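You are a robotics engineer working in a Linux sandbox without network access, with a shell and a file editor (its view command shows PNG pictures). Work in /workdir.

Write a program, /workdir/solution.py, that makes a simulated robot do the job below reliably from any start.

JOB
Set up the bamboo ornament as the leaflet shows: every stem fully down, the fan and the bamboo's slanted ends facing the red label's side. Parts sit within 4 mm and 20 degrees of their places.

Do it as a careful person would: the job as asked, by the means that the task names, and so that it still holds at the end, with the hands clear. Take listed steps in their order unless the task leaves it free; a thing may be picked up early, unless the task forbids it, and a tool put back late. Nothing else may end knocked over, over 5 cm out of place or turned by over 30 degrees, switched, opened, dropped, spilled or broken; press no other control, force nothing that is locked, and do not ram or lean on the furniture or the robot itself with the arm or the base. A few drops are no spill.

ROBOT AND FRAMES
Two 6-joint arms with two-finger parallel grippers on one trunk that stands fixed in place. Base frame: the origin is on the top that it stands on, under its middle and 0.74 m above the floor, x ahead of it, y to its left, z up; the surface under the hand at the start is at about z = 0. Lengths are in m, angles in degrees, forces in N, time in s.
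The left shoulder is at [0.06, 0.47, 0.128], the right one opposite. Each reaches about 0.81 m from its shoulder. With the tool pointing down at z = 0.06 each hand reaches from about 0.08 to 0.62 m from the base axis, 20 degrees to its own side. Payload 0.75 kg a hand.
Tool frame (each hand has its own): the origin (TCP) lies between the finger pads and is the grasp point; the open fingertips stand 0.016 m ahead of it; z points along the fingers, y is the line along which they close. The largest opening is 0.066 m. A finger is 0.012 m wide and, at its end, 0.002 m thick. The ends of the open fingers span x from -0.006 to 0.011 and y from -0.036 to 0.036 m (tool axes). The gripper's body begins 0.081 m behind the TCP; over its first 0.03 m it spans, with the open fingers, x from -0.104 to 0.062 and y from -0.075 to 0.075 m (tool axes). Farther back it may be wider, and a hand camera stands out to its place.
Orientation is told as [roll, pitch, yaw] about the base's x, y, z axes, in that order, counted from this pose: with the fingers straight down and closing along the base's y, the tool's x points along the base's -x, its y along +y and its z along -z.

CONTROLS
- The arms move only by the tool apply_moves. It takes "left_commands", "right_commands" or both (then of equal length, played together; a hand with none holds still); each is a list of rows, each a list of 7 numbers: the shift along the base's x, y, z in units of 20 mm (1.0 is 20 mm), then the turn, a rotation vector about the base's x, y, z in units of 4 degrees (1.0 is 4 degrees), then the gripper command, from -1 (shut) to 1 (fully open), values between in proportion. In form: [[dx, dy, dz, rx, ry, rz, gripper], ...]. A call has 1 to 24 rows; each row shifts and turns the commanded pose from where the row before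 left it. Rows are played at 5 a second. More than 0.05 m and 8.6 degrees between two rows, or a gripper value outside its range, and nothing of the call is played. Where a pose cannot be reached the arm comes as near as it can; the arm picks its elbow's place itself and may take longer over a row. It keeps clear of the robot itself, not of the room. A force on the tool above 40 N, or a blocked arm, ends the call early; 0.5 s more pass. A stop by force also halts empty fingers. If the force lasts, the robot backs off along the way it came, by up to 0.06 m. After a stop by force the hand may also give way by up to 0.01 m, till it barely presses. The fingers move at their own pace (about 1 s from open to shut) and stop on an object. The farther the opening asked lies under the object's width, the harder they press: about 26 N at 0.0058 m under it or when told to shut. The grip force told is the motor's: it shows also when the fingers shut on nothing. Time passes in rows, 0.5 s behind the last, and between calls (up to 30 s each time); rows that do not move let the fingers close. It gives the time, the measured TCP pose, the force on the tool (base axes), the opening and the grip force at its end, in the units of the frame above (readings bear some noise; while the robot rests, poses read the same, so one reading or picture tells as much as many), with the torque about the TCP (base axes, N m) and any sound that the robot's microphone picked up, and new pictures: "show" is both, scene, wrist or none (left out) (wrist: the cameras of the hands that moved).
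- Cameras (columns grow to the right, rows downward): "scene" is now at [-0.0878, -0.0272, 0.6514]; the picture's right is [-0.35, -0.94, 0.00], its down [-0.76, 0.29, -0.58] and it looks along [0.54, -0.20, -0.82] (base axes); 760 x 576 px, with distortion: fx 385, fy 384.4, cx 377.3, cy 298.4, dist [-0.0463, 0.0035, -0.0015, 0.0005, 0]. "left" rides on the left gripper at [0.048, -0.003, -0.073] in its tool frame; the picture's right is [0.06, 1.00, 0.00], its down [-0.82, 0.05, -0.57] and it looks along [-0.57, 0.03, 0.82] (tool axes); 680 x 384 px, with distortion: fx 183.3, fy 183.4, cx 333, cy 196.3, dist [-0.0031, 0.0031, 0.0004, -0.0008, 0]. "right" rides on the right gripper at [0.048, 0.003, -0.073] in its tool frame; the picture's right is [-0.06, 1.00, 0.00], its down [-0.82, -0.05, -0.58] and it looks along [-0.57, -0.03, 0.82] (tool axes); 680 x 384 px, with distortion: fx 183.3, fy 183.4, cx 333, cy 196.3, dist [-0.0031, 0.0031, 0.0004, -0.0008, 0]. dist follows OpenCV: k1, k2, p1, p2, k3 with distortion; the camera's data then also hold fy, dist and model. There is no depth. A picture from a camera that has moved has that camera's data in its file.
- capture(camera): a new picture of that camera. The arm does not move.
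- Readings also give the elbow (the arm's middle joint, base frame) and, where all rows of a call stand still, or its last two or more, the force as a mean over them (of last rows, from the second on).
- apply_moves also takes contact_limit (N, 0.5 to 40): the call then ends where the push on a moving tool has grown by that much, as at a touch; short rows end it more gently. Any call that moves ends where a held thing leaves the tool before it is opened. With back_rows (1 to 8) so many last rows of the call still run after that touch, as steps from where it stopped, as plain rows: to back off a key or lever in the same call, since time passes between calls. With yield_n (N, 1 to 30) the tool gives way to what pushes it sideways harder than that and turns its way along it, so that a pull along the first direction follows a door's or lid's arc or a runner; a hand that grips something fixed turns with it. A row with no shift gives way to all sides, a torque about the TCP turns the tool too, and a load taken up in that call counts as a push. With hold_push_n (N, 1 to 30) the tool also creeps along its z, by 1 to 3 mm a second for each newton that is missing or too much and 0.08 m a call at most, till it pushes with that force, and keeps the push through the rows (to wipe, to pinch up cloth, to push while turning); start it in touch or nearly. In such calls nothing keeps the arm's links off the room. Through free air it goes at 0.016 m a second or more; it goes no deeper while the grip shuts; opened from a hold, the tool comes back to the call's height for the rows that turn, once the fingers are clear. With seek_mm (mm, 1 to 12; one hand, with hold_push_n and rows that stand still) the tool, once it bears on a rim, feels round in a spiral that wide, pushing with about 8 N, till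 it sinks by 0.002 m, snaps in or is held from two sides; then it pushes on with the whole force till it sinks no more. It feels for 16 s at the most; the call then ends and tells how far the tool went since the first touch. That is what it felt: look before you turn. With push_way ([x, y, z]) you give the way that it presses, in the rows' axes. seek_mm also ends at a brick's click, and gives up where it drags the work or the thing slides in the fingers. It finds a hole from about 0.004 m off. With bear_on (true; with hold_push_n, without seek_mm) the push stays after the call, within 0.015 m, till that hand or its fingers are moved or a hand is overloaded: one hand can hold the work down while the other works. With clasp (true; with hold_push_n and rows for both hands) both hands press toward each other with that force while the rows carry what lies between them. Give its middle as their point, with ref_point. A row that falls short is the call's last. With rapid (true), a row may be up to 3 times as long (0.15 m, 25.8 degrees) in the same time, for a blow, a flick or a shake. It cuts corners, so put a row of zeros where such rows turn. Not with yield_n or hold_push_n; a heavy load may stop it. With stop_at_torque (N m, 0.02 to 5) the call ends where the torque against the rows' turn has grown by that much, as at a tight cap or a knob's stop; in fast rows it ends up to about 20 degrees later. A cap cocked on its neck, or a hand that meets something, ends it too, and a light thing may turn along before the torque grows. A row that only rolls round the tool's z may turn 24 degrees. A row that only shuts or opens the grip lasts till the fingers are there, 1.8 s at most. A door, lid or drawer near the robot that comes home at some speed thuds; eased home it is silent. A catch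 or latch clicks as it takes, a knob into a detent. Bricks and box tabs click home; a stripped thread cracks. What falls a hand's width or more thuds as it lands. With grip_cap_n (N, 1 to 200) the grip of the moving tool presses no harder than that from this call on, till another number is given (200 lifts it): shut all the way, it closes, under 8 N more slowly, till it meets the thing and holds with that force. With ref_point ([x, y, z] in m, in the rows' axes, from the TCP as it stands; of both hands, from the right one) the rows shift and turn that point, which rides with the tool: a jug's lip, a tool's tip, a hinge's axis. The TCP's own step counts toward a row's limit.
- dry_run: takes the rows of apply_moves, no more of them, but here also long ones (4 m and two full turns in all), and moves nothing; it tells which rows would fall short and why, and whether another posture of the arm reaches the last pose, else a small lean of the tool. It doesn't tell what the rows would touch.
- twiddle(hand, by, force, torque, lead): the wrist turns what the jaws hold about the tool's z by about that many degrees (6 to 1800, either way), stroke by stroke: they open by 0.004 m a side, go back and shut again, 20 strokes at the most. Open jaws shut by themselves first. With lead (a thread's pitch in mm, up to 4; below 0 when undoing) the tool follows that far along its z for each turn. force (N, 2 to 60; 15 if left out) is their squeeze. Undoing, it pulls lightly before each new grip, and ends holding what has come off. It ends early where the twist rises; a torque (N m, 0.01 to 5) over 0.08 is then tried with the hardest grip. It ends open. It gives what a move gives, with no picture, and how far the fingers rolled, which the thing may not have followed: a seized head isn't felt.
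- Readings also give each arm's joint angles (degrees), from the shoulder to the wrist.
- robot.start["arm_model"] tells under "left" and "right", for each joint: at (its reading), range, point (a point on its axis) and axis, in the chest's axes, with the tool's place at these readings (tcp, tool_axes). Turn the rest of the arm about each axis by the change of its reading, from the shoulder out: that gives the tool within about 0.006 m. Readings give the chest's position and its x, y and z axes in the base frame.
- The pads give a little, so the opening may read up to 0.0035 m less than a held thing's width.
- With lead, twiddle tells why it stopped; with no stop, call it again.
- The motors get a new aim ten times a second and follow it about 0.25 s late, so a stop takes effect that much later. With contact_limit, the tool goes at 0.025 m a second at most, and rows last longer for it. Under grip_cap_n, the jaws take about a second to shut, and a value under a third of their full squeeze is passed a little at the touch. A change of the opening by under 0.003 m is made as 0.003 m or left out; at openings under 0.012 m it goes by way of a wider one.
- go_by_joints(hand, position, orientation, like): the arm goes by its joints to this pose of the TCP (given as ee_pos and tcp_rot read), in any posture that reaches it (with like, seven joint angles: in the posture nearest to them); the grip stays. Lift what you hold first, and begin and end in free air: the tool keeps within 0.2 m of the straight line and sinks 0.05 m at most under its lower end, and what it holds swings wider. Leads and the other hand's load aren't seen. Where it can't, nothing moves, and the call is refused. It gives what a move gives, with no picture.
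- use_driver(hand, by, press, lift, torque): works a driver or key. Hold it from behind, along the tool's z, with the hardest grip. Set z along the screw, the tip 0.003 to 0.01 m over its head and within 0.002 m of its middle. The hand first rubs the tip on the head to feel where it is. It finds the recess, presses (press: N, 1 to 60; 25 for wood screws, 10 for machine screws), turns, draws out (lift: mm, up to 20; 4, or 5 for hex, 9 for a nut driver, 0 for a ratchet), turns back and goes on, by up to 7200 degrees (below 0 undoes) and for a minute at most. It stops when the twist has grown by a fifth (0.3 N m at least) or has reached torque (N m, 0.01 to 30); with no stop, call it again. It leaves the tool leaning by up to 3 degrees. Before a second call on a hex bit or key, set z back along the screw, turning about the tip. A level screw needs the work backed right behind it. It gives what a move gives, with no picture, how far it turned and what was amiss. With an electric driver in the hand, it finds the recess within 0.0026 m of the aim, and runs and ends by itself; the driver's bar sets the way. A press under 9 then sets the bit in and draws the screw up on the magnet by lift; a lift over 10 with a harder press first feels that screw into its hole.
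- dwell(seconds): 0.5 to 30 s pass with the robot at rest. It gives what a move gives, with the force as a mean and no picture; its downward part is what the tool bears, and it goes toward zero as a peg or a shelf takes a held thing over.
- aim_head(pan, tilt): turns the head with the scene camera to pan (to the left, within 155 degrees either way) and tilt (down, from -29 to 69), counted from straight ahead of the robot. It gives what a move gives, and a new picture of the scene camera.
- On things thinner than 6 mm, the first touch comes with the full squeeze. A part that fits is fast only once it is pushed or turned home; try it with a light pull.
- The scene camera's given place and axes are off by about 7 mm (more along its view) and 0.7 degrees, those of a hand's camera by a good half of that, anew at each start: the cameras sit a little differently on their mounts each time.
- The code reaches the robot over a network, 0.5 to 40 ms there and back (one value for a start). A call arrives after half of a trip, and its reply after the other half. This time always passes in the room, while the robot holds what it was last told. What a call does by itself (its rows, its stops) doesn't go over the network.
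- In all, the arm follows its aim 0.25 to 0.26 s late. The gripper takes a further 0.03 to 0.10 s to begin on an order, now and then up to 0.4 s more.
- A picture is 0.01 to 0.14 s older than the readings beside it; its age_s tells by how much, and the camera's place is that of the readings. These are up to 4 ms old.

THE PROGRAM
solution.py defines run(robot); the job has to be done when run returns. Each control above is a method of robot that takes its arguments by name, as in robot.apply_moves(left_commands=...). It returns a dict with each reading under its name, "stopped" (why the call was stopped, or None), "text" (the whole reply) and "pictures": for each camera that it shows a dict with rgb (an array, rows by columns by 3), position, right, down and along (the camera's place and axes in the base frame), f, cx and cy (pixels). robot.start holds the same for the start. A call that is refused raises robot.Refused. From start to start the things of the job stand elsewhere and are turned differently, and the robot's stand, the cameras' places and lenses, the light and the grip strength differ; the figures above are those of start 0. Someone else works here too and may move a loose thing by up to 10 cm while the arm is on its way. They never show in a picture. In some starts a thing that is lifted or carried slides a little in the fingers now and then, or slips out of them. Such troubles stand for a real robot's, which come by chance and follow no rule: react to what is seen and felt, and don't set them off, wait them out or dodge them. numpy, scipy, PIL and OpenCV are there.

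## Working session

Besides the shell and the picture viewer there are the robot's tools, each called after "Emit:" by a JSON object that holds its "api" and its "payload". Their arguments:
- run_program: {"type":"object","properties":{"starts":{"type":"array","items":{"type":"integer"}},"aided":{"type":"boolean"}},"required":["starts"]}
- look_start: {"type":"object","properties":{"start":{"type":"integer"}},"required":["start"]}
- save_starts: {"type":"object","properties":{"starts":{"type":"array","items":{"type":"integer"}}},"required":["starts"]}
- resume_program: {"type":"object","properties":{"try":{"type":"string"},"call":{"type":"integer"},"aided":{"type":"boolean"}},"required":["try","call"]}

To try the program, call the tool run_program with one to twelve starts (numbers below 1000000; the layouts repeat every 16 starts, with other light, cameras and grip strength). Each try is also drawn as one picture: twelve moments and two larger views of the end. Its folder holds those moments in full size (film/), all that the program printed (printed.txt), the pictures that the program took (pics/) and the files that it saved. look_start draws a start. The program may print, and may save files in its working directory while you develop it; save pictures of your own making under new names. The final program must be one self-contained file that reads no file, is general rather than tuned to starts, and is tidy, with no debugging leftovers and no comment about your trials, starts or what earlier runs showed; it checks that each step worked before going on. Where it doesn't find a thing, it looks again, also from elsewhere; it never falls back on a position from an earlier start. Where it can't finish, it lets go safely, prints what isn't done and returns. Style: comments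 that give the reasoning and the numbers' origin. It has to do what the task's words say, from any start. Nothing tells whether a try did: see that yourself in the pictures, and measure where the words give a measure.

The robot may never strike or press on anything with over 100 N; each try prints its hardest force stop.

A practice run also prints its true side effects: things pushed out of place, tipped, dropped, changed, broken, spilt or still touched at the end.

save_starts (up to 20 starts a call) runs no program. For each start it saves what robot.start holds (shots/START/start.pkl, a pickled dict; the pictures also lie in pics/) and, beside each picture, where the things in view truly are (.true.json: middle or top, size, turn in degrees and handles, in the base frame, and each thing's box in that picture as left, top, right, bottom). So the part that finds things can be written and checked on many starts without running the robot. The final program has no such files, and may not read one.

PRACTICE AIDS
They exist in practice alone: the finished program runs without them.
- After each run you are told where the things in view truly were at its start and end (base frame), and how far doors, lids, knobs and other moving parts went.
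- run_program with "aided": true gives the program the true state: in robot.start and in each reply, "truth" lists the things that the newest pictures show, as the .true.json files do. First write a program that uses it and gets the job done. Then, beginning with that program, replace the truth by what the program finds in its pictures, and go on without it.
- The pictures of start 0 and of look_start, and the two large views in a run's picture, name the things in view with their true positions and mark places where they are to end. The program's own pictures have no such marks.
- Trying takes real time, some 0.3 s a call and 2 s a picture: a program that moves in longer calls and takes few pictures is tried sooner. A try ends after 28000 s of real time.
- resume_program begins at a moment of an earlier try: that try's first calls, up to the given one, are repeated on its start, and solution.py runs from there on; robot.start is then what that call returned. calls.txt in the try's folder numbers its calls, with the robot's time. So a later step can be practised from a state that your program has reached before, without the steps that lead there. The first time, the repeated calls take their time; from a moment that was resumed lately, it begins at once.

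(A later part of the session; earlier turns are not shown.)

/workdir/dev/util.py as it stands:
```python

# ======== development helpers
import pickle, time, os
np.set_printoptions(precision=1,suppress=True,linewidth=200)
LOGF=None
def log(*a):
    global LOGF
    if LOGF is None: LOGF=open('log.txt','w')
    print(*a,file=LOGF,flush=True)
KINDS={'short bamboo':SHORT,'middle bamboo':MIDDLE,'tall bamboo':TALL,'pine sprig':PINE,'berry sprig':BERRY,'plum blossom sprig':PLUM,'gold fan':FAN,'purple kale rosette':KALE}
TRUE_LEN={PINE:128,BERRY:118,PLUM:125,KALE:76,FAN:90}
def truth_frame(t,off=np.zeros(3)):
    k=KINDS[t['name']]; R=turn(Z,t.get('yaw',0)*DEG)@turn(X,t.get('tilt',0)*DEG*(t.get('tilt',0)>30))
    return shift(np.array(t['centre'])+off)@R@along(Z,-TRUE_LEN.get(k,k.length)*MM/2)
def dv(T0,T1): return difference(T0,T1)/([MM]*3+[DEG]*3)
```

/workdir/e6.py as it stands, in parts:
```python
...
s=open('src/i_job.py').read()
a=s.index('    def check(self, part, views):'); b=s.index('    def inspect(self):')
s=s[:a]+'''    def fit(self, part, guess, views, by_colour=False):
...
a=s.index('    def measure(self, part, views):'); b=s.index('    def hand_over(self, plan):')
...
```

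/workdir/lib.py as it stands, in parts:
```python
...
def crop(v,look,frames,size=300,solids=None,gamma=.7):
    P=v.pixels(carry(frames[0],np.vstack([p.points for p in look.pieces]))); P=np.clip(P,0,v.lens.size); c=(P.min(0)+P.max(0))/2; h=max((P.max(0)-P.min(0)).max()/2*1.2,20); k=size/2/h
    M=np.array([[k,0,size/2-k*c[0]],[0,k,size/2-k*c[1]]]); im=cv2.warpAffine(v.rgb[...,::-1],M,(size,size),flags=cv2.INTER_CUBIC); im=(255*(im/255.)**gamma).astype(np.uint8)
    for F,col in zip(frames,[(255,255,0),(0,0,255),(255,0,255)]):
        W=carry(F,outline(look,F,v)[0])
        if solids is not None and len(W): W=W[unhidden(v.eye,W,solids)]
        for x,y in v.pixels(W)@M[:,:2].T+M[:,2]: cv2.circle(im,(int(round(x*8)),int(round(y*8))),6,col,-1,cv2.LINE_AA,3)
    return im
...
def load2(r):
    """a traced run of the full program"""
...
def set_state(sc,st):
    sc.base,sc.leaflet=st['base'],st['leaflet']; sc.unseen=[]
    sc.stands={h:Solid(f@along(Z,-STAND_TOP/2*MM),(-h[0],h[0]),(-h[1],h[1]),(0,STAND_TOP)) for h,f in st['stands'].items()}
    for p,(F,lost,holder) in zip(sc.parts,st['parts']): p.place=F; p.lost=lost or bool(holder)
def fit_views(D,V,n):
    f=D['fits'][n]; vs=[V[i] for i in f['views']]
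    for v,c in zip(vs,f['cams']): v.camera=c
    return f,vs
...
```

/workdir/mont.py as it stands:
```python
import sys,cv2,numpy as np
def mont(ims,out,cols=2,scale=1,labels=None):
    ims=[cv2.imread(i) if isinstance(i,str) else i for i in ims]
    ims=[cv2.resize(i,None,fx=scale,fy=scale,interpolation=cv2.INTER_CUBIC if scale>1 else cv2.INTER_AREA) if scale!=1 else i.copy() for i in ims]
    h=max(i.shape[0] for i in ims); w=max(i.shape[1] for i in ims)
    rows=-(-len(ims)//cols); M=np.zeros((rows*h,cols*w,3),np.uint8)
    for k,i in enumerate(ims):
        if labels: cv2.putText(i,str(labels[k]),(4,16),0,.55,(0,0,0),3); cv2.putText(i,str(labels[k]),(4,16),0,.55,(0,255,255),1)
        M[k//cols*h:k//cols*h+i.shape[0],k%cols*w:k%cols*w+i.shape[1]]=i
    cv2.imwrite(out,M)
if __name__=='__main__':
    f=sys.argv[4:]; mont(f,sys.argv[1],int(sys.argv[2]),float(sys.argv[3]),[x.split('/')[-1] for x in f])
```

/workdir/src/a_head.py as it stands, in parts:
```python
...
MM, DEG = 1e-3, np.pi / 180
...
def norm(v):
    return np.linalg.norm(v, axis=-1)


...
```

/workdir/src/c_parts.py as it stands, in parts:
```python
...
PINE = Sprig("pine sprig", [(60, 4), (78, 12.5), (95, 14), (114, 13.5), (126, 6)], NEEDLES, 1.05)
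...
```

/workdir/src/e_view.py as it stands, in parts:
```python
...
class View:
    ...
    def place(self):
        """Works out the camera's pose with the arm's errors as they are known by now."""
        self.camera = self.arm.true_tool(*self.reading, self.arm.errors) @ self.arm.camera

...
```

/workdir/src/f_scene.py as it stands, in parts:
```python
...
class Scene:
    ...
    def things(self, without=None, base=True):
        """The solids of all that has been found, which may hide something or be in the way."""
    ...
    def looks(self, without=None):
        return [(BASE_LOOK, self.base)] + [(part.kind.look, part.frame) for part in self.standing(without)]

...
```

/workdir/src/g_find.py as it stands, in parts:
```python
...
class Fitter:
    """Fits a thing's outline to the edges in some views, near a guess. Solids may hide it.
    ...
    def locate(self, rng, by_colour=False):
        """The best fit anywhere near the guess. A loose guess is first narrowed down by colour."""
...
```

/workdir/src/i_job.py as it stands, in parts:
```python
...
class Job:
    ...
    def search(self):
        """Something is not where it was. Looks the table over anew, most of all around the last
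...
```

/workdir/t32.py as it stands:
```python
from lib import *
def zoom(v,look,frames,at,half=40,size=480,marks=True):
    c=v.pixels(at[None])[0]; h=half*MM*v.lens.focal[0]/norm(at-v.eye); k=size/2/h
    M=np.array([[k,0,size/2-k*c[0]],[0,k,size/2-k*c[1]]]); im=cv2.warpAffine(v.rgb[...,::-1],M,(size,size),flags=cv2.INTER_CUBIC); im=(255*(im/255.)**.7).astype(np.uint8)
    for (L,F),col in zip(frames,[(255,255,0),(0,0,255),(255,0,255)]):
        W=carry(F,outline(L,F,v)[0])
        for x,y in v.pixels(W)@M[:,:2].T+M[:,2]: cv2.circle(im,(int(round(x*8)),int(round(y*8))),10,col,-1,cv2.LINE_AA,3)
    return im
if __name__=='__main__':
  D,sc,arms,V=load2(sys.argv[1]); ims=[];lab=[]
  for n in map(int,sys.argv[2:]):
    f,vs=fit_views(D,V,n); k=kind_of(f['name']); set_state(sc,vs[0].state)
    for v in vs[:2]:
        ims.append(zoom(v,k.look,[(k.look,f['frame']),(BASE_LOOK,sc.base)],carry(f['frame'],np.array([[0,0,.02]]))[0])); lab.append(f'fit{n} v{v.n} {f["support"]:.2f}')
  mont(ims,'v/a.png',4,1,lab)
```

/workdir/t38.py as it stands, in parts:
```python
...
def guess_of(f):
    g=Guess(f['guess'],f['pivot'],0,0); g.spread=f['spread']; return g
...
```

```bash
cd /workdir && grep -h "^     lower" runs/013_start{15,7,6,1}/log.txt | cut -c11-260 | sed 's/|[-0-9.]*)/)/g'
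```

```text
 (1.0 -0.0 6.6) (0.3 -0.6 2.1) (0.3 -0.6 -2.1) (-0.2 -0.5 -6.2) (0.1 0.0 -11.1) (0.1 0.3 -16.8)
 (1.0 -0.5 6.0) (-0.2 -2.1 2.7) (0.1 -1.7 3.2) (0.0 0.0 3.2) (1.2 1.2 1.5) (-0.7 0.5 -0.8) (-0.3 1.1 -2.3) (0.2 0.8 -5.3) (-0.1 1.3 -11.1) (0.3 1.4 -16.9)
 (-0.4 -0.3 7.1) (-0.0 1.0 2.8) (0.8 -1.8 -1.1) (0.7 -1.0 -5.0) (0.8 -1.1 -8.7) (1.3 0.0 -13.6) (0.4 -1.1 -19.4)
 (0.1 0.1 6.5) (0.5 0.7 5.0) (-0.2 -0.6 0.1) (0.0 -0.4 -2.3) (0.3 0.2 -6.2) (0.2 -0.2 -12.0) (0.3 0.2 -17.1)
 (0.5 0.5 7.9) (0.0 0.1 5.1) (0.3 -0.3 2.0) (0.0 -0.3 -0.6) (0.0 -0.1 -3.9) (0.2 -0.2 -8.1) (0.3 -0.5 -13.0) (0.2 -0.6 -18.7)
 (0.7 0.2 8.3) (0.2 0.1 5.2) (-1.2 -0.1 1.5) (-0.1 -0.4 0.1) (0.5 -0.1 -2.3) (0.6 -0.2 -5.7) (0.6 -0.6 -11.6) (0.9 -0.4 -17.4)
 (0.2 -0.5 6.5) (0.4 0.4 1.9) (-0.6 0.6 -1.5) (-0.5 0.6 -5.5) (0.1 0.7 -8.4) (-0.0 0.9 -14.9) (0.7 1.0 -20.2)
 (0.2 -0.3 6.6) (0.3 -0.1 2.9) (0.3 0.3 0.7) (-0.4 1.0 -3.1) (-0.1 0.6 -6.9) (-0.3 0.9 -12.5) (-0.4 0.7 -17.5)
 (0.8 -0.3 5.6) (0.8 -0.9 2.4) (-0.3 -0.7 0.7) (0.7 0.7 -1.6) (0.1 -0.1 -4.9) (-0.1 0.7 -7.8) (-0.2 0.3 -13.2) (-0.3 0.2 -19.4)
 (0.1 0.1 8.3) (0.4 -0.3 4.3) (-0.1 -0.3 0.3) (0.0 -0.1 -3.8) (0.7 0.2 -6.9) (0.1 -0.1 -11.3) (0.2 -0.3 -17.0)
 (0.4 0.8 5.3) (-1.0 -1.0 2.9) (-1.0 -0.9 2.5) (-0.6 -0.8 1.9) (0.5 2.2 -0.3) (0.9 4.3 -0.0) (1.5 6.0 -0.2) (1.6 4.1 -0.4)
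 (-0.0 0.9 8.3) (-0.4 0.0 4.4) (-0.8 -0.0 0.0) (-0.4 0.5 -3.3) (-0.6 0.5 -7.1) (-0.6 0.3 -12.0) (-0.5 -0.2 -17.8)
 (0.8 -0.8 6.8) (1.4 -0.3 3.4) (-0.4 -0.2 2.5) (-0.1 -0.0 -2.3) (-0.2 -0.5 -4.4) (-0.4 -0.5 -6.9) (-0.4 -0.8 -14.2) (-0.3 -0.7 -19.0)
 (0.5 0.2 6.5) (0.5 -0.2 2.2) (1.0 -0.4 -0.2) (0.1 0.4 -3.9) (-0.1 0.2 -7.6) (0.0 0.2 -13.8) (-0.3 -0.0 -21.0)
 (-1.7 0.7 8.1) (-0.3 -0.0 4.2) (0.1 -0.5 0.6) (0.0 -0.2 -2.1) (0.3 -0.2 -5.1) (0.4 -0.5 -10.5) (0.3 -0.4 -16.9)
 (0.7 -0.5 7.5) (0.3 -0.4 4.6) (-0.2 -1.1 -0.1) (0.0 -0.6 -3.4) (-0.3 -0.7 -7.0) (-0.3 -0.4 -12.5) (-0.7 -0.6 -18.4)
 (-0.6 1.3 8.2) (0.8 -1.2 4.1) (1.1 -1.1 4.0) (1.0 -0.7 3.9) (-0.8 -0.0 3.9) (-1.1 0.1 0.8) (-0.7 0.6 -3.0) (-0.7 0.4 -6.0) (-0.9 0.4 -11.4) (-0.8 0.5 -17.7)
 (0.3 1.3 9.2) (-0.2 0.6 3.6) (-0.0 -0.7 1.5) (0.8 0.6 1.2) (1.2 0.8 1.2) (1.3 0.9 1.3)
 (0.3 -0.2 7.7) (-1.7 0.4 4.7) (-1.4 0.3 3.8) (0.3 0.2 5.0) (1.3 0.2 1.2) (0.6 -0.4 1.4) (0.6 -0.5 1.2) (1.0 -0.2 1.1) (-0.0 -1.0 1.4)
 (-1.2 1.5 6.5) (-0.2 0.2 4.2) (0.3 -0.6 0.8) (0.4 0.0 -3.4) (0.3 0.0 -7.3) (0.2 0.1 -13.1) (0.3 0.1 -18.7)
 (0.8 0.6 7.7) (-0.0 0.8 4.6) (-0.1 0.7 1.3) (0.4 0.6 -2.2) (0.3 0.9 -5.6) (0.2 0.6 -10.6) (0.4 0.7 -17.2)
 (-0.1 0.8 7.7) (0.2 -0.4 3.6) (0.3 -0.4 0.6) (-0.2 -0.5 -2.7) (-0.4 -0.3 -6.6) (-0.2 -0.1 -11.2) (-0.1 -0.3 -16.3)
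 (0.3 0.4 8.9) (-0.1 -0.3 4.7) (-0.0 -0.2 0.7) (0.6 0.3 -2.4) (-0.1 -0.4 -5.9) (-0.4 -0.3 -11.1) (-0.1 -0.5 -16.7)
 (-0.0 0.6 8.3) (0.5 0.0 5.9) (0.0 -0.7 1.0) (-1.0 0.3 -0.4) (-0.1 0.7 -3.0) (0.2 0.2 -7.2) (-0.0 0.3 -12.2) (-0.1 0.1 -18.2)
 (0.4 0.8 6.9) (-0.1 0.6 4.0) (-0.6 0.0 -0.7) (-0.3 0.7 -3.1) (-0.4 0.3 -6.4) (-0.5 0.4 -11.8) (-0.5 0.4 -17.9)
 (1.1 -0.2 5.4) (0.9 -0.9 3.2) (0.1 0.5 3.2) (-0.5 0.1 -0.7) (-0.8 -0.0 -5.8) (-1.0 -0.2 -9.7) (-1.2 -0.1 -15.5) (-1.1 -0.1 -20.4)
 (0.2 1.1 7.7) (-0.2 -0.3 4.2) (-0.2 -1.0 0.8) (-0.0 -0.4 -2.0) (0.4 -0.3 -5.4) (0.6 -0.5 -10.8) (0.8 -0.3 -16.2)
 (0.1 0.3 7.3) (0.3 -0.1 3.7) (0.2 -0.5 -0.3) (0.1 -0.2 -3.5) (0.3 -0.3 -7.4) (0.2 0.1 -12.7) (-0.1 0.5 -18.4)
 (0.2 1.3 9.8) (0.0 -0.0 4.2) (0.4 -0.6 1.0) (-0.1 -0.7 -3.5) (0.6 -0.2 -5.2) (0.5 -0.5 -11.8) (0.4 -0.5 -17.4)
 (0.3 0.7 6.8) (0.2 -0.1 4.2) (-0.4 0.4 -0.4) (0.1 0.0 -3.3) (0.2 0.1 -7.1) (0.4 -0.4 -11.8) (0.1 -0.7 -17.4)
 (-0.3 0.9 7.9) (1.1 1.2 6.0) (0.2 -0.4 0.8) (0.4 -0.1 -2.0) (0.4 -0.2 -5.4) (0.5 -0.1 -9.4) (-0.5 -0.2 -15.5) (0.6 -0.2 -21.2)
 (-0.1 0.5 8.0) (0.1 0.5 4.6) (-0.7 0.4 0.4) (0.1 0.5 -2.2) (0.5 0.2 -5.6) (0.4 0.4 -10.7) (0.4 0.3 -16.4)
 (-0.1 0.8 8.5) (-0.2 -0.5 4.2) (-0.1 0.0 1.6) (-0.1 -0.4 -2.4) (0.4 0.2 -5.8) (0.4 -0.5 -10.9) (0.7 -0.2 -15.7) (0.8 -0.6 -21.5)
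 (0.1 -0.6 5.5) (0.6 0.4 3.5) (-1.0 0.0 -0.8) (0.1 0.5 -2.5) (0.5 0.3 -7.6) (0.7 -0.5 -12.2) (0.7 0.0 -16.7)
 (0.1 -0.3 5.5) (-0.8 0.0 2.6) (0.1 0.9 -1.3) (0.4 0.5 -5.1) (0.2 0.5 -10.1) (0.3 0.5 -15.4) (0.4 -0.3 -22.1)
 (0.4 0.1 9.4) (0.2 -0.3 3.1) (1.0 -0.3 -0.7) (1.2 -0.0 -3.2) (1.2 -0.4 -6.8) (1.2 -0.6 -13.1) (1.1 -0.3 -18.4)
 (-0.0 -0.5 6.7) (-1.0 0.1 3.4) (0.6 1.4 -0.7) (3.0 2.4 -0.5) (5.6 2.7 -0.5) (2.4 1.7 -0.3)
 (0.4 0.5 5.3) (-0.0 -0.1 2.5) (0.1 -1.1 -0.5) (-0.0 -1.0 -3.9) (0.4 -0.4 -8.0) (-0.3 -0.0 -13.4) (-0.4 -0.8 -18.4)
 (-1.4 0.7 6.3) (1.4 -1.2 3.9) (0.9 -1.2 2.8) (-0.8 0.3 2.7) (-0.7 1.1 -0.6) (-0.5 1.2 -0.7) (-0.2 1.3 -0.7) (-0.1 1.7 -0.4)
 (0.6 -0.9 5.3) (0.3 -0.9 0.1) (0.6 -0.6 -1.9) (0.5 -0.7 -6.0) (-0.5 -0.4 -10.7) (0.2 0.2 -16.2)
 (-0.9 -0.6 5.5) (-0.3 -0.1 4.7) (-0.1 -0.1 0.7) (0.8 0.5 -1.9) (1.1 0.6 -5.2) (1.0 0.3 -11.2) (0.4 -0.2 -16.8)
 (-0.0 -0.5 8.9) (-0.3 -0.5 3.8) (0.1 0.2 0.4) (-0.0 0.5 -2.9) (-0.2 0.2 -5.7) (-0.2 0.2 -11.6) (0.2 0.4 -17.2)
 (0.9 0.4 10.1) (0.0 -0.1 4.3) (0.1 -0.3 0.3) (-0.1 -0.9 -2.7) (0.4 -0.3 -5.9) (0.2 -0.8 -11.6) (0.6 -0.6 -16.5)
 (0.2 2.2 6.3) (-0.1 -0.7 3.1) (-0.1 0.4 -2.8) (-0.7 -0.0 -3.1) (-0.6 0.1 -6.0) (-0.7 0.4 -11.7) (-0.4 -0.1 -17.3)
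```

```bash
cd /workdir && python summ.py 013
```

```text
## 013_start1 ['END 872.8 387 pictures 130 cpu 147.430779159 r 71987.42237854004 []']
  96 3 pine  [311 c128 cpu55 r70980] recover ('TROUBLE', NoWay('no free way for the right arm'), [0.0285, 0.0659])
  99 3 pine  [318 c129 cpu62 r70995] recover ('TROUBLE', NoWay('no free way for the right arm'), [0.0285, 0.0659])
  102 3 pine  [328 c130 cpu69 r71009] recover ('TROUBLE', NoWay('no free way for the right arm'), [0.0285, 0.0659])
  105 3 pine  [335 c131 cpu73 r71022] recover ('TROUBLE', NoWay('no free way for the right arm'), [0.0285, 0.0659])
  108 3 pine  [341 c132 cpu79 r71034] recover ('TROUBLE', NoWay('no free way for the right arm'), [0.0285, 0.0659])
  131 4 pine  base True [-0.4 1. -0.1]
  132 4 pine  fit#66 pine [55, 56] 0.44/135 [ 1.9 0.3 3. 1.7 -2.2 0. ] TRUE [24.6 0.4 -3.1] tilt 29/2 yaw 110.0/-13
  133 4 pine  fit#67 pine [55, 56] 0.47/135 [ 6.7 -1.1 4.9 2.9 1.1 0. ] TRUE [22.4 0.6 -5. ] tilt 29/2 yaw 110.0/-13
  134 4 pine  fit#68 pine [55, 56, 57] 0.39/209 [2.3 0.3 1.2 1.4 2.5 0. ] TRUE [28.3 1.7 -0.6] tilt 29/3 yaw 111.0/-12
  135 4 pine  fit#69 pine [55, 56, 57] 0.76/141 [ 12.4 -2.4 -1.4 0.2 -23.8 0. ] TRUE [-2.6 1.3 -1.8] tilt 29/24 yaw 111.0/-13
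  139 4 pine  base False [0. 0. 0.]
  140 4 pine  fit#71 pine [58, 59] 0.68/242 [-1.8 1.6 -0.8 -1.7 -3.1 0. ] TRUE [ 6.6 -9.4 0.2] tilt 10/4 yaw 113.0/-10
  142 4 pine  lower (-0.0 -0.5 6.7|2.6) (-1.0 0.1 3.4|3.1) (0.6 1.4 -0.7|3.9) (3.0 2.4 -0.5|7.7) (5.6 2.7 -0.5|10.9) (2.4 1.7 -0.3|-3.4)
  144 4 pine  base True [-6.7 9.6 -3.4]
  145 4 pine  [448 c184 cpu89 r71217] recover ('TROUBLE', Trouble('the base has been moved'), [0.0281, 0.0659])
  173 5 berry lower (-1.4 0.7 6.3|2.7) (1.4 -1.2 3.9|3.5) (0.9 -1.2 2.8|-2.7) (-0.8 0.3 2.7|-2.4) (-0.7 1.1 -0.6|3.9) (-0.5 1.2 -0.7|8.3) (-0.2 1.3 -0.7|13.7) (-0.1 1.7 -0.4|-4.2)
  255 8 kale  inspect -> [2]
  259 2 tall  fit#109 tall [114] 0.57/154 [ 0.3 0. 1.4 -0.2 0.1 0.5] TRUE [ 1.2 -0.4 -1.2] tilt 0/1 yaw 161.0/161 col -0.45
  266 2 tall  base True [-1. 1.3 0.1]
  267 2 tall  fit#110 tall [115, 116] 0.43/168 [ 1.3 0.5 -1.5 -0.1 0.5 -0.6] TRUE [ 1.3 -0.3 -0.1] tilt 1/1 yaw 175.0/175
  268 2 tall  fit#111 tall [115, 116] 0.44/166 [ 1.3 0.6 -1.5 -0.1 0.6 0.3] TRUE [ 1.4 -0.3 -0.1] tilt 1/1 yaw 175.0/176
  269 2 tall  fit#112 tall [115, 116, 117] 0.51/264 [ 1.5 0.6 -1.1 -0.2 0.6 0.3] TRUE [ 0.5 -0.2 -1. ] tilt 1/1 yaw 175.0/176
  270 2 tall  fit#113 tall [115, 116, 117] 0.53/269 [ 1.6 0.5 -1.1 -0.2 0.7 0.8] TRUE [ 0.5 -0.3 -1. ] tilt 1/1 yaw 175.0/176
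  273 2 tall  fit#114 tall [118, 119] 0.45/202 [-1.2 -0.1 -0.5 0.1 -0.2 -2.3] TRUE [ 0.4 0.1 -0.2] tilt 1/0 yaw 175.0/173
  274 2 tall  fit#115 tall [118, 119] 0.46/201 [-1.2 -0.1 -0.5 0.1 -0.2 -4. ] TRUE [ 0.4 0.2 -0.1] tilt 1/0 yaw 175.0/172
  275 2 tall  fit#116 tall [118, 119, 120] 0.45/210 [-0.4 0.1 0.9 -0.1 -0.4 -0.7] TRUE [ 0.5 -0.9 -1.1] tilt 1/0 yaw 175.0/175
  276 2 tall  fit#117 tall [118, 119, 120] 0.46/202 [-0.5 0.2 1.3 -0.1 -0.4 3.5] TRUE [ 0.6 -0.8 -1.5] tilt 1/0 yaw 175.0/179
  277 2 tall  fit#118 tall [118, 119, 120, 121] 0.54/340 [-1. -1.1 -0.3 0.5 -0.7 0.2] TRUE [ 0.5 -0.2 -0.1] tilt 1/1 yaw 174.0/176
  278 2 tall  fit#119 tall [118, 119, 120, 121] 0.55/340 [-1.4 -1.7 -0.6 0.8 -0.9 0.6] TRUE [0.2 0. 0.2] tilt 1/1 yaw 174.0/176
  282 2 tall  fit#121 tall [122, 123] 0.59/200 [ 0.8 1.9 -0.5 -0.9 0.5 -1.3] TRUE [0.4 0.2 0.7] tilt 1/0 yaw 174.0/175
## 013_start15 ['END 636.8 306 pictures 103 cpu 81.189350717 r 71590.455108881 []']
  102 3 pine  fit#65 pine [50, 51] 0.54/111 [-0.4 -0.1 0. -0.3 -1. 0. ] TRUE [-0.6 -0. -0.5] tilt 0/0 yaw 61.0/-78
  103 3 pine  fit#66 pine [50, 51] 0.53/112 [-0.5 0.1 0.2 -0.9 -1.4 0. ] TRUE [-0.6 -0.5 -0.7] tilt 0/1 yaw 61.0/-78
## 013_start6 ['END 785.0 375 pictures 129 cpu 102.24753219 r 71790.06210589409 []']
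  37 0 short [173 c38 cpu45 r70760] insert ('right', 'turned 240')
  98 2 tall  [326 c124 cpu60 r70986] insert ('right', 'turned 150')
  113 2 tall  fit#78 tall [60] 0.57/204 [-0.8 -0.3 0.4 -0.1 0.2 0.3] TRUE [ 0.9 -1.1 0.1] tilt 0/0 yaw -128.0/-128 col -0.12
  240 8 kale  [684 c332 cpu92 r71615] hand_over
  261 8 kale  fit#115 middl [127, 125, 126, 128] 0.57/389 [-0.4 -0.4 -0.1 -0.3 0.3 1.2] TRUE [ 0.3 -0.3 0.6] tilt 0/0 yaw 88.0/89 col -0.35
## 013_start7 ['END 650.3 340 pictures 107 cpu 76.473183562 r 71602.41986322403 []']
  59 1 middl lower (0.4 0.8 5.3|2.3) (-1.0 -1.0 2.9|2.4) (-1.0 -0.9 2.5|-3.3) (-0.6 -0.8 1.9|-3.2) (0.5 2.2 -0.3|6.4) (0.9 4.3 -0.0|11.4) (1.5 6.0 -0.2|14.5) (1.6 4.1 -0.4|-0.5)
  139 5 berry base True [1.1 0.6 0. ]
  185 7 gold  lower (0.3 1.3 9.2|3.5) (-0.2 0.6 3.6|1.9) (-0.0 -0.7 1.5|6.5) (0.8 0.6 1.2|13.6) (1.2 0.8 1.2|13.2) (1.3 0.9 1.3|1.3)
  189 7 gold  lower (0.3 -0.2 7.7|2.6) (-1.7 0.4 4.7|3.5) (-1.4 0.3 3.8|-2.5) (0.3 0.2 5.0|-2.2) (1.3 0.2 1.2|5.9) (0.6 -0.4 1.4|1.7) (0.6 -0.5 1.2|11.0) (1.0 -0.2 1.1|14.7) (-0.0 -1.0 1.4|-4.1)
  219 8 kale  fit#83 short [104, 105, 106, 103] 0.59/323 [0. 0.2 0.4 0.1 0.1 1. ] TRUE [-0.2 0.3 -0.2] tilt 0/0 yaw 104.0/104 col 0.02
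  226 8 kale  fit#90 gold [106, 104, 103, 105] 0.67/120 [-0. 0.2 -4.9 1.4 0.1 3.1] TRUE [-0.5 0.4 3.8] tilt 0/1 yaw 95.0/99 col 0.17
```

```bash
cd /workdir && python - <<'EOF'
import re,glob,numpy as np
for d in sorted(glob.glob('runs/013*')):
    for l in open(d+'/log.txt'):
        if l.startswith('     lower'):
            S=np.array([[float(x) for x in m] for m in re.findall(r'\((\S+) (\S+) (\S+)\|(\S+)\)',l)])
            print(' '.join('%.0f:%.0f'%(s[2],s[3]) for s in S))
EOF
sed -n 88,146p runs/013_start1/log.txt | cut -c1-200
```

```text
8:3 4:3 2:2 -2:2 -6:4 -11:3 -16:3 -22:2
6:3 4:2 -1:3 -2:3 -8:2 -12:0 -17:3
6:1 3:2 -1:3 -5:3 -10:3 -15:4 -22:3
9:3 3:3 -1:3 -3:4 -7:3 -13:3 -18:3
7:3 3:3 -1:4 -0:8 -0:11 -0:-3
5:4 2:3 -0:4 -4:3 -8:4 -13:4 -18:4
6:3 4:4 3:-3 3:-2 -1:4 -1:8 -1:14 -0:-4
5:1 0:0 -2:3 -6:3 -11:3 -16:2
6:2 5:2 1:4 -2:4 -5:3 -11:2 -17:4
9:2 4:1 0:2 -3:3 -6:3 -12:2 -17:3
10:3 4:2 0:4 -3:3 -6:3 -12:3 -16:2
6:2 3:3 -3:4 -3:2 -6:2 -12:3 -17:3
7:4 2:4 -2:4 -6:2 -11:4 -17:4
6:1 3:2 3:-4 3:-4 2:4 -1:2 -2:3 -5:2 -11:3 -17:4
7:3 3:3 -1:2 -5:4 -9:4 -14:2 -19:4
6:0 5:3 0:3 -2:3 -6:3 -12:3 -17:3
8:4 5:3 2:2 -1:4 -4:3 -8:4 -13:3 -19:4
8:1 5:3 2:4 0:-2 -2:4 -6:4 -12:4 -17:3
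6:2 2:4 -2:2 -6:2 -8:4 -15:3 -20:4
7:4 3:4 1:3 -3:3 -7:4 -12:2 -18:3
6:4 2:3 1:-1 -2:4 -5:3 -8:3 -13:2 -19:3
8:4 4:3 1:3 -3:4 -7:4 -11:5 -16:5
9:3 5:2 1:3 -2:3 -6:2 -11:3 -17:3
8:2 6:2 1:4 -0:4 -3:4 -7:4 -12:4 -18:4
7:4 4:4 -1:3 -3:3 -6:4 -12:4 -18:3
5:3 3:4 3:3 -1:3 -6:3 -10:3 -16:3 -20:3
8:4 4:4 1:4 -2:6 -5:4 -11:5 -16:4
7:3 4:3 -0:2 -4:3 -7:3 -13:3 -18:3
10:3 4:3 1:3 -4:-0 -5:5 -12:3 -17:3
7:2 4:1 -0:3 -3:4 -7:4 -12:4 -17:4
8:3 6:5 1:1 -2:3 -5:4 -9:3 -16:4 -21:4
8:3 5:3 0:2 -2:3 -6:4 -11:3 -16:3
8:3 4:3 0:2 -4:3 -7:4 -11:3 -17:3
5:2 3:2 2:-3 2:-3 -0:6 -0:11 -0:14 -0:-0
8:2 4:2 0:4 -3:3 -7:3 -12:3 -18:5
7:4 3:3 2:2 -2:2 -4:2 -7:4 -14:4 -19:3
6:5 2:4 -0:4 -4:4 -8:5 -14:4 -21:4
8:3 4:3 1:4 -2:3 -5:3 -10:4 -17:4
8:4 5:4 -0:3 -3:3 -7:3 -12:3 -18:4
8:3 4:2 4:1 4:2 4:1 1:3 -3:4 -6:2 -11:4 -18:3
9:4 4:2 2:6 1:14 1:13 1:1
8:3 5:4 4:-2 5:-2 1:6 1:2 1:11 1:15 1:-4
6:3 4:3 1:4 -3:3 -7:4 -13:4 -19:3
8:2 5:4 1:3 -2:3 -6:3 -11:4 -17:4
[291 c120 cpu48 r70952] pick ('right', 'pine sprig', 'h82 t50 d-7 az230', 'TRUE [ 0.9  0.2 -0.1] tilt 90/90 yaw -106.0/-107')
      fit#60 pine  [45] 1.39/151 [-0.3 -0.4  0.6  0.  -0.2  0. ] TRUE [1.5 0.1 0.3] tilt 90/91 yaw -106.0/-107 col 0.66
       settle [ 0.1  0.8  1.9  0.5 -0.5  0.1] 0 [ 0.1  0.8  1.9  0.5 -0.5  0.1]
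       settle [ 0.1  0.  -0.6 -0.  -0.1 -0.1] 0 [ 0.1  0.  -0.6 -0.  -0.1 -0.1]
       shut 28.5 27.1
     pick -> width 28.5 force [-0.5 -1.  -5.1]
     seating -> cost 0.3
[311 c128 cpu49 r70973] insert ('right', 'turned 80')
[311 c128 cpu55 r70980] recover ('TROUBLE', NoWay('no free way for the right arm'), [0.0285, 0.0659])
     seating -> cost 0.3
[318 c129 cpu55 r70988] insert ('right', 'turned 80')
[318 c129 cpu62 r70995] recover ('TROUBLE', NoWay('no free way for the right arm'), [0.0285, 0.0659])
     seating -> cost 0.3
[328 c130 cpu63 r71003] insert ('right', 'turned 80')
[328 c130 cpu69 r71009] recover ('TROUBLE', NoWay('no free way for the right arm'), [0.0285, 0.0659])
     seating -> cost 0.3
[335 c131 cpu69 r71018] insert ('right', 'turned 80')
[335 c131 cpu73 r71022] recover ('TROUBLE', NoWay('no free way for the right arm'), [0.0285, 0.0659])
     seating -> cost 0.3
[341 c132 cpu73 r71028] insert ('right', 'turned 80')
[341 c132 cpu79 r71034] recover ('TROUBLE', NoWay('no free way for the right arm'), [0.0285, 0.0659])
     seating -> cost 0.3
[349 c133 cpu79 r71042] insert ('right', 'turned 80')
      fit#61 pine  [46, 47] 0.80/229 [ 0.4  0.4 -0.6 -0.4  0.3  0. ] TRUE [-0.  -0.2 -0.7] tilt 1/1 yaw -127.0/-100
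     sight -> foot [-0.  -3.  17.7] axis [-0.5  0.7]
       settle [ 4.   1.7  1.9 -0.5  0.8 -0.4] 1 [ 0.  -0.2  1.1  0.2 -0.1 -0.2]
      fit#62 pine  [48, 49] 0.87/235 [-0.3  0.7 -0.3 -0.  -0.1  0. ] TRUE [ 0.6  0.4 -0.9] tilt 1/0 yaw -128.0/-101
     sight -> foot [-0.1  0.2 13.9] axis [-0.1 -0.1]
     lower (0.4 0.1 9.4|3.0) (0.2 -0.3 3.1|3.2) (1.0 -0.3 -0.7|3.2) (1.2 -0.0 -3.2|3.9) (1.2 -0.4 -6.8|2.9) (1.2 -0.6 -13.1|3.4) (1.1 -0.3 -18.4|2.9)
      fit#63 pine  [50, 51] 0.88/186 [ 0.4 -0.   0.  -0.2 -0.2  0. ] TRUE [ 0.1 -0.2 -1. ] tilt 0/1 yaw -128.0/-101
     sight -> foot [  0.8   0.4 -19. ] axis [-0.3 -0.6]
      fit#64 pine  [52, 53] 0.88/185 [-0.2  0.1 -1.   0.5 -0.7  0. ] TRUE [ 0.7 -0.5  1. ] tilt 0/1 yaw -125.0/-101 col 0.29
     verify -> pine   z -1.0 yaw 80
[382 c154 cpu83 r71103] fill ================ 4 pine sprig
     first_grasp -> cost 3.2
[382 c154 cpu84 r71103] pick ('right', 'pine sprig', 'h109 t80 d-7 az20', 'TRUE [ 0.7  1.4 -0.5] tilt 90/91 yaw 32.0/-152')
      fit#65 pine  [54] 1.08/116 [-0.9  2.2  0.7 -0.   0.4  0. ] TRUE [-1.7  0.8 -1.1] tilt 90/91 yaw 32.0/-153 col 0.46
       settle [ 1.6 -2.3  1.1 -0.3 -0.5 -0.3] 0 [ 1.6 -2.3  1.1 -0.3 -0.5 -0.3]
       settle [ 0.2  0.5 -1.5  0.2  0.2 -0.1] 0 [ 0.2  0.5 -1.5  0.2  0.2 -0.1]
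       shut 28.1 27.1
     pick -> width 28.1 force [ 0.7  0.1 -5.2]
     seating -> cost 0.3
[403 c163 cpu84 r71131] insert ('right', 'turned 170')
      base True [-0.4  1.  -0.1]
      fit#66 pine  [55, 56] 0.44/135 [ 1.9  0.3  3.   1.7 -2.2  0. ] TRUE [24.6  0.4 -3.1] tilt 29/2 yaw 110.0/-13
      fit#67 pine  [55, 56] 0.47/135 [ 6.7 -1.1  4.9  2.9  1.1  0. ] TRUE [22.4  0.6 -5. ] tilt 29/2 yaw 110.0/-13
      fit#68 pine  [55, 56, 57] 0.39/209 [2.3 0.3 1.2 1.4 2.5 0. ] TRUE [28.3  1.7 -0.6] tilt 29/3 yaw 111.0/-12
      fit#69 pine  [55, 56, 57] 0.76/141 [ 12.4  -2.4  -1.4   0.2 -23.8   0. ] TRUE [-2.6  1.3 -1.8] tilt 29/24 yaw 111.0/-13
     sight -> foot [64.6 -9.6 26.2] axis [-23.   -1.9]
       settle [  1.9 -15.7  20.4   2.3 -23.6  -0.5] 2 [ 2.9  1.3  1.4  0.2  0.4 -0.1]
      fit#70 block [58, 59] 0.25/148 [-6.1 -2.4  0.   0.   0.  -4.4] 
      base False [0. 0. 0.]
      fit#71 pine  [58, 59] 0.68/242 [-1.8  1.6 -0.8 -1.7 -3.1  0. ] TRUE [ 6.6 -9.4  0.2] tilt 10/4 yaw 113.0/-10
     sight -> foot [ 5.5 -2.8 11.9] axis [-3.4  1.6]
     lower (-0.0 -0.5 6.7|2.6) (-1.0 0.1 3.4|3.1) (0.6 1.4 -0.7|3.9) (3.0 2.4 -0.5|7.7) (5.6 2.7 -0.5|10.9) (2.4 1.7 -0.3|-3.4)
      fit#72 block [61, 60] 0.93/389 [-2.6  1.4  0.   0.   0.  -0.9] 
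      base True [-6.7  9.6 -3.4]
[448 c184 cpu89 r71217] recover ('TROUBLE', Trouble('the base has been moved'), [0.0281, 0.0659])
     seating -> cost 0.1
```

```bash
cd /workdir && python - <<'EOF'
import re,glob,numpy as np
rows=[]
for d in sorted(glob.glob('runs/01[0-3]*')):
    try: L=open(d+'/log.txt').read().split('\n')
    except: continue
    cur=None
    for l in L:
        m=re.search(r"pick \('(\w+)', '(\w+).*?', '(.*?)', '(?:TRUE .*? tilt (\S+)/)?",l)
        if m: cur=[m[2],m[3],m[4]]; st=0; last=None
        if cur and '] insert' in l: st=1
        if cur and st==1 and 'fit#' in l and 'block' not in l:
            last=re.search(r'([\d.]+/\d+) (\[.*?\])',l)
        if cur and st==1 and 'sight ->' in l:
            rows.append((cur[0],cur[2],cur[1],last[1],re.sub(' +',' ',last[2]),d[5:])); cur=None
for r in sorted(rows): print(*r)
EOF
```

```text
Traceback (most recent call last):
  File "<stdin>", line 15, in <module>
TypeError: '<' not supported between instances of 'str' and 'NoneType'
```

```bash
cd /workdir && cat lib.py | head -80; cat t38.py | head -40
```

```text
import pickle,sys,time,types,glob
exec(''.join(open(f).read() for f in sorted(glob.glob('/workdir/src/*.py'))+['/workdir/dev/util.py']))
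from mont import mont
def load(r):
    D=pickle.load(open(f'/workdir/runs/{r}/views.pkl','rb')); rob=types.SimpleNamespace(start=D['start']); scene=Scene()
    arms={s:Arm(rob,s,scene) for s in('right','left')}; arms['right'].other,arms['left'].other=arms['left'],arms['right']
    for s in arms: arms[s].errors=D['errors'][s]
    V=[]
    for d in D['views']:
        v=View.__new__(View); v.arm=arms[d['side']]; v.lens=v.arm.lens; v.__dict__.update({k:d[k] for k in d if k!='side'}); v.__dict__.setdefault('screen',None); v.place(); v.bits=(colour_bits(v.rgb)|OPEN)*v.lens.open_area(v.arm.camera,v.opening); V.append(v)
    scene.base=D['base']; return scene,arms,V
def rect(v,frame,x,y,res=.25):
    xs=np.arange(x[0],x[1],res); ys=np.arange(y[1],y[0],-res); P=np.stack([*np.meshgrid(xs,ys),np.zeros((len(ys),len(xs)))],-1)*MM
    uv=v.pixels(carry(frame,P.reshape(-1,3))).reshape(len(ys),len(xs),2).astype(np.float32)
    return cv2.remap(v.rgb[...,::-1].copy(),uv[...,0],uv[...,1],cv2.INTER_CUBIC)
def ticks(im,x,y,res=.25,step=10):
    im=im.copy()
    for t in range(int(np.ceil(x[0]/step))*step,int(x[1]),step):
        c=int((t-x[0])/res); cv2.line(im,(c,im.shape[0]-8),(c,im.shape[0]),(255,255,0),1); cv2.putText(im,str(t),(c-8,im.shape[0]-10),0,.3,(255,255,0),1)
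    for t in range(int(np.ceil(y[0]/step))*step,int(y[1]),step):
        r=int((y[1]-t)/res); cv2.line(im,(0,r),(8,r),(255,255,0),1); cv2.putText(im,str(t),(10,r+3),0,.3,(255,255,0),1)
    return im

def recal(sc,arms,V):
    S=[(v,*h) for v in V if v.tag=='survey' for h in [find_holes(v)] if h]; sc.base,m=calibrate([arms['right'],arms['left']],S)
    for v in V: v.place()
    b=[t for v in V for t in v.truth or [] if t['name']=='ornament base']
    if b: sc.off=sc.base[:3,3]-np.array(b[0]['centre'])*[1,1,0]

RUNS=sorted(r[5:] for r in glob.glob('/workdir/runs/00[89]_*'.replace('/workdir/','')))
import os
def loadc(r):
    """load, with a cached recalibration"""
    sc,arms,V=load(r); f=f'/workdir/runs/{r}/cal.pkl'
    if not os.path.exists(f):
        S=[(v,*h) for v in V if v.tag.startswith(('survey','close')) for h in [find_holes(v)] if h]; A=[arms['right'],arms['left']]
        base,m=calibrate(A,S); base,m=calibrate(A,[s for s,x in zip(S,m) if x<1.1])
        pickle.dump((base,{s:a.errors for s,a in arms.items()}),open(f,'wb'))
    sc.base,e=pickle.load(open(f,'rb'))
    for s in arms: arms[s].errors=e[s]
    for v in V: v.place()
    b=[t for v in V for t in v.truth or [] if t['name']=='ornament base'][0]
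    c=np.array(b['centre'])*[1,1,0]; sc.T=shift(sc.base[:3,3]-c)
    return sc,arms,V
def things(V):
    th={}
    for v in V:
        for t in v.truth or []:
            n=t['name']
            if n=='pine sprig':
                k=[k for k in th if k.startswith('pine') and norm(np.subtract(th[k]['centre'],t['centre']))<.02]
                n=k[0] if k else f'pine{len(th)}'
            th.setdefault(n,t)
    return th
def true_scene(sc,V):
    th=things([v for v in V if v.tag=='survey']); allth=things(V)
    sc.parts=[Part(KINDS[t['name']],sc.T@truth_frame(t)) for t in th.values() if t['name'] in KINDS]; sc.stands={}
    for n,t in allth.items():
        F=sc.T@shift(np.array(t['centre'])*[1,1,0])@turn(Z,t.get('yaw',0)*DEG)
        if 'stand' in n:
            a,b=np.array(t['size'][:2])*500; sc.stands[round(a),round(b)]=Solid(F,(-a,a),(-b,b),(0,28))
        if 'leaflet' in n: sc.leaflet=F@along(Y,-.0965)
    sc.unseen=[]
def draw(v,look,frame,im=None,col=(0,255,255),k=1,solids=None):
    if im is None: im=cv2.resize(v.rgb[...,::-1],None,fx=k,fy=k,interpolation=cv2.INTER_CUBIC)
    P=outline(look,frame,v)[0]; W=carry(frame,P)
    if solids is not None and len(W): W=W[unhidden(v.eye,W,solids)]
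    for x,y in (v.pixels(W)+.5)*k-.5: cv2.circle(im,(int(round(x)),int(round(y))),1 if k>2 else 0,col,-1)
    return im
def crop(v,look,frames,size=300,solids=None,gamma=.7):
    P=v.pixels(carry(frames[0],np.vstack([p.points for p in look.pieces]))); P=np.clip(P,0,v.lens.size); c=(P.min(0)+P.max(0))/2; h=max((P.max(0)-P.min(0)).max()/2*1.2,20); k=size/2/h
    M=np.array([[k,0,size/2-k*c[0]],[0,k,size/2-k*c[1]]]); im=cv2.warpAffine(v.rgb[...,::-1],M,(size,size),flags=cv2.INTER_CUBIC); im=(255*(im/255.)**gamma).astype(np.uint8)
    for F,col in zip(frames,[(255,255,0),(0,0,255),(255,0,255)]):
        W=carry(F,outline(look,F,v)[0])
        if solids is not None and len(W): W=W[unhidden(v.eye,W,solids)]
        for x,y in v.pixels(W)@M[:,:2].T+M[:,2]: cv2.circle(im,(int(round(x*8)),int(round(y*8))),6,col,-1,cv2.LINE_AA,3)
    return im
def err(p,F):
    """centre error (mm), axis error, yaw error"""
    c=np.array([[0,0,p.kind.length*MM/2]]); d=(carry(F,c)-carry(p.frame,c))[0]/MM
# refit every traced sight with the new fitter
from lib import *
from t32 import zoom
TL={PINE:128,BERRY:118,PLUM:125,KALE:76}
def truth_err(k,F,v,sc):
    T=v.truth; b=[t for t in T if t['name']=='ornament base']
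    c=[t for t in T if KINDS.get(t['name']) is k]
    if b: sc.off=sc.base[:3,3]-np.array(b[0]['centre'])*[1,1,0]
    if not c: return np.full(3,np.nan),np.nan
    mine=carry(F,np.array([[0,0,TL.get(k,k.length)*MM/2]]))[0]; t=min(c,key=lambda t:norm(t['centre']+sc.off-mine))
    return (t['centre']+sc.off-mine)/MM, t.get('tilt',0)-np.arccos(min(1,F[2,2]))/DEG
def guess_of(f):
    g=Guess(f['guess'],f['pivot'],0,0); g.spread=f['spread']; return g
def cases(r,upto,tags,names=None):
    D,sc,arms,V=load2(r)
    for n,f in enumerate(D['fits'][:upto]):
        if f['tag'] not in tags or f['name']=='block' or (names and names not in f['name']): continue
        f,vs=fit_views(D,V,n); k=kind_of(f['name']); set_state(sc,max(vs,key=lambda v:v.n).state)
        me=min((p for p in sc.parts if p.kind is k),key=lambda p:norm(p.place[:3,3]-f['guess'][:3,3]) if p.place is not None else 9)
        if abs(np.linalg.det(f['guess'][:3,:3])-1)>1e-3: continue
        yield n,f,vs,k,sc,me
if __name__=='__main__':
  ims=[];lab=[]; show=set(map(int,sys.argv[4:]))
  for n,f,vs,k,sc,me in cases(sys.argv[1],int(sys.argv[2]),('insert','pick'),sys.argv[3]):
    if show and n not in show: continue
    t=time.time(); fit=Fitter(k.look,guess_of(f),vs,sc.things(me),sc.looks(me)).locate(sc.rng); t=time.time()-t
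    e0,t0=truth_err(k,f['frame'],vs[-1],sc); e1,t1=truth_err(k,fit.frame,vs[-1],sc)
    print(n,f['name'][:6],f['tag'][:4],'old %.2f'%f['support'],e0,'%.1f'%t0,'new %.2f/%d m%.2f'%(fit.support,fit.count,fit.merit),e1,'%.1f'%t1,'foot moved',(fit.frame[:3,3]-f['frame'][:3,3])/MM,'%.2fs'%t)
    if show:
      for v in vs[:2]: ims.append(zoom(v,k.look,[(k.look,fit.frame)],carry(fit.frame,np.array([[0,0,.03]]))[0],45)); lab.append(f'fit{n} v{v.n}')
  if ims: mont(ims,'v/a.png',4,1,lab)
```

```bash
cd /workdir && cat > grips.py <<'EOF'
import re,glob,sys,numpy as np
rows=[]
for d in sorted(sum((glob.glob('runs/'+a+'*') for a in sys.argv[1:]),[])):
    try: L=open(d+'/log.txt').read().split('\n')
    except: continue
    cur=None
    for l in L:
        m=re.search(r"pick \('(\w+)', '(\w+).*?', '(.*?)', '(?:TRUE .*? tilt (\S+)/)?",l)
        if m: cur=[m[2],m[3],str(m[4])]; st=0; last=None
        if cur and '] insert' in l: st=1
        if cur and st==1 and 'fit#' in l and 'block' not in l:
            last=re.search(r'([\d.]+/\d+) (\[.*?\])',l)
        if cur and st==1 and 'sight ->' in l:
            rows.append((cur[0],cur[2],cur[1],last[1],re.sub(' +',' ',last[2]),d[5:])); cur=None
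for r in sorted(rows):
    v=np.array(r[4].strip('[]').split(),float)
    if np.abs(v[:3]).max()>2.5 or np.abs(v[3:5]).max()>3 or r[1] not in('0','1','None'): print(*r)
print(len(rows))
EOF
python grips.py 011 012 013; sed -n 80,130p lib.py
```

```text
berry 0 h98 t0 d0 az90 0.84/106 [-0.8 0.6 -4.1 -0.4 0.5 0. ] 013_start7
berry 6 h98 t10 d0 az150 1.00/106 [ 0.9 -0.3 -3.6 -0.2 -2.1 0. ] 013_start1
kale 35 h62 t30 d-7 az60 0.90/140 [ 0.7 -0.1 0.1 -0. -0.1 0. ] 013_start6
kale 47 h62 t30 d-7 az280 0.94/145 [ 0.3 0.1 -0.4 -0. 0.5 0. ] 013_start7
middle None h116 t90 d-7 az100 0.71/62 [ 1.1 0.3 3.8 -1.1 3.7 -1. ] 012_start15
pine 90 h109 t50 d-7 az90 0.67/151 [ 0.8 -1.2 0.6 -0.1 -0.4 0. ] 013_start7
pine 90 h109 t80 d-7 az20 0.76/141 [ 12.4 -2.4 -1.4 0.2 -23.8 0. ] 013_start1
pine 90 h39 t60 d-7 az50 0.83/169 [0.1 0.5 0.5 0.5 0.1 0. ] 013_start15
pine 90 h39 t70 d-7 az100 0.71/132 [ 0.6 0. 0.7 -0.3 -1.5 0. ] 013_start6
pine 90 h82 t50 d-7 az230 0.80/229 [ 0.4 0.4 -0.6 -0.4 0.3 0. ] 013_start1
pine 90 h95 t50 d-7 az320 0.77/226 [-0.8 -0.3 0.1 0. -0.2 0. ] 013_start6
pine 90 h95 t70 d-7 az110 0.73/190 [ 0.5 0.5 0. 0.3 -0.4 0. ] 013_start15
pine 90 h95 t70 d-7 az220 1.16/188 [ 0.6 0.7 1.4 -0.2 0.1 0. ] 013_start7
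plum 0 h111 t10 d0 az0 0.91/132 [ 1.1 1.3 3.1 -0.7 0.6 0. ] 013_start6
plum 14 h111 t0 d0 az80 1.08/137 [ 1.1 -0.5 1.7 -0.6 0.6 0. ] 013_start1
plum None h111 t0 d0 az170 0.85/128 [-1.3 1.5 5.2 -0. 1.8 0. ] 012_start0
short None h86 t20 d-7 az130 0.78/218 [-0.3 0. -0.8 -1.5 -4. -3. ] 012_start15
61
    c=np.array([[0,0,p.kind.length*MM/2]]); d=(carry(F,c)-carry(p.frame,c))[0]/MM
    return d,np.arccos(np.clip(F[:3,2]@p.frame[:3,2],-1,1))/DEG,(wrapped((heading(F)-heading(p.frame))*(2 if p.kind is FAN else 1))/(2 if p.kind is FAN else 1)/DEG if p.kind.faces else 0)
def paint(v):
    im=(cv2.cvtColor(v.rgb,cv2.COLOR_RGB2GRAY)[...,None]*np.ones(3)*.3).astype(np.uint8)
    for b,c in [(PALE,(200,200,200)),(WOOD,(120,190,210)),(BROWN,(20,70,140)),(NEEDLES,(200,160,0)),(GREEN,(0,220,0)),(GOLD,(0,255,255)),(RED,(0,0,255)),(PINK,(200,130,255)),(PURPLE,(255,0,150))]: im[v.bits&b>0]=c
    im[v.bits==0]=0
    return im

def load2(r):
    """a traced run of the full program"""
    if not r.startswith('/'): r=glob.glob(f'/workdir/runs/*{r}')[-1]
    D=pickle.load(open(f'{r}/views.pkl','rb')); rob=types.SimpleNamespace(start=D['start']); scene=Scene()
    arms={s:Arm(rob,s,scene) for s in('right','left')}; arms['right'].other,arms['left'].other=arms['left'],arms['right']
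    for s in arms: arms[s].errors=D['errors'][s]
    class VS:
        def __init__(s): s.c={}
        def __len__(s): return len(D['views'])
        def __getitem__(s,n):
            if isinstance(n,slice): return [s[i] for i in range(*n.indices(len(s)))]
            if n not in s.c:
                d=D['views'][n]
                v=View.__new__(View); v.arm=arms[d['side']]; v.lens=v.arm.lens; v.__dict__.update({k:d[k] for k in d if k not in('side','jpg')}); v.rgb=cv2.imdecode(d['jpg'],1); v.n=n; v.place(); v.bits=(colour_bits(v.rgb)|OPEN)*v.lens.open_area(v.arm.camera,v.opening); s.c[n]=v
            return s.c[n]
    return D,scene,arms,VS()
def set_state(sc,st):
    sc.base,sc.leaflet=st['base'],st['leaflet']; sc.unseen=[]
    sc.stands={h:Solid(f@along(Z,-STAND_TOP/2*MM),(-h[0],h[0]),(-h[1],h[1]),(0,STAND_TOP)) for h,f in st['stands'].items()}
    for p,(F,lost,holder) in zip(sc.parts,st['parts']): p.place=F; p.lost=lost or bool(holder)
def fit_views(D,V,n):
    f=D['fits'][n]; vs=[V[i] for i in f['views']]
    for v,c in zip(vs,f['cams']): v.camera=c
    return f,vs
def kind_of(name): return next(k for k in ORDER if k.name==name)
```

```bash
cd /workdir && cat > t50.py <<'EOF'
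from t38 import *
D,sc,arms,V=load2('013_start1')
for n in (67,69):
    f,vs=fit_views(D,V,n); k=PINE; set_state(sc,max(vs,key=lambda v:v.n).state)
    me=min((p for p in sc.parts if p.kind is k),key=lambda p:norm(p.place[:3,3]-f['guess'][:3,3]))
    for sw in (12,20,30):
        g=guess_of(f); g.spread=g.spread.copy(); g.spread[4]=sw*DEG
        out=[]
        for rep in range(4):
            fit=Fitter(k.look,g,vs,sc.things(me),sc.looks(me)).locate(sc.rng,True)
            out.append('%.2f/%d %s'%(fit.merit,fit.count,(fit.steps*g.spread/([MM]*3+[DEG]*3))[[0,2,4]].round()))
        print(n,sw,*out)
    F=D['fits'][69]['frame']
ims=[crop(v,k.look,[F,D['fits'][67]['frame']],400) for v in vs]
mont(ims,'v/a.png',3,1,['']*3)
EOF
python t50.py
```

```text
67 12 0.83/107 [  6.  -4. -28.] 0.51/119 [-6. -7. 18.] 0.83/107 [  6.  -4. -28.] 0.84/106 [  6.  -4. -28.]
67 20 0.54/123 [-1. -4. 18.] 0.84/107 [ 11.   6. -28.] 0.59/113 [-2. -3. 34.] 0.87/105 [  5.  -5. -29.]
67 30 0.65/123 [  1. -13.  59.] 0.88/107 [  6.  -5. -28.] 0.88/104 [  5.  -4. -29.] 0.74/91 [-2. -8. 35.]
69 12 0.51/187 [ 15.   5. -13.] 0.78/137 [ 13.  -1. -23.] 0.77/135 [ 13.   1. -22.] 0.61/165 [ 13.  10. -13.]
69 20 0.79/127 [  9.   4. -38.] 0.84/122 [ 12.   7. -28.] 0.82/146 [ 11.   7. -22.] 0.83/123 [  9.   5. -31.]
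69 30 0.78/121 [ 15.   2. -36.] 0.78/129 [ 15.   3. -32.] 0.87/123 [ 11.   6. -29.] 0.87/122 [ 14.   4. -30.]
```

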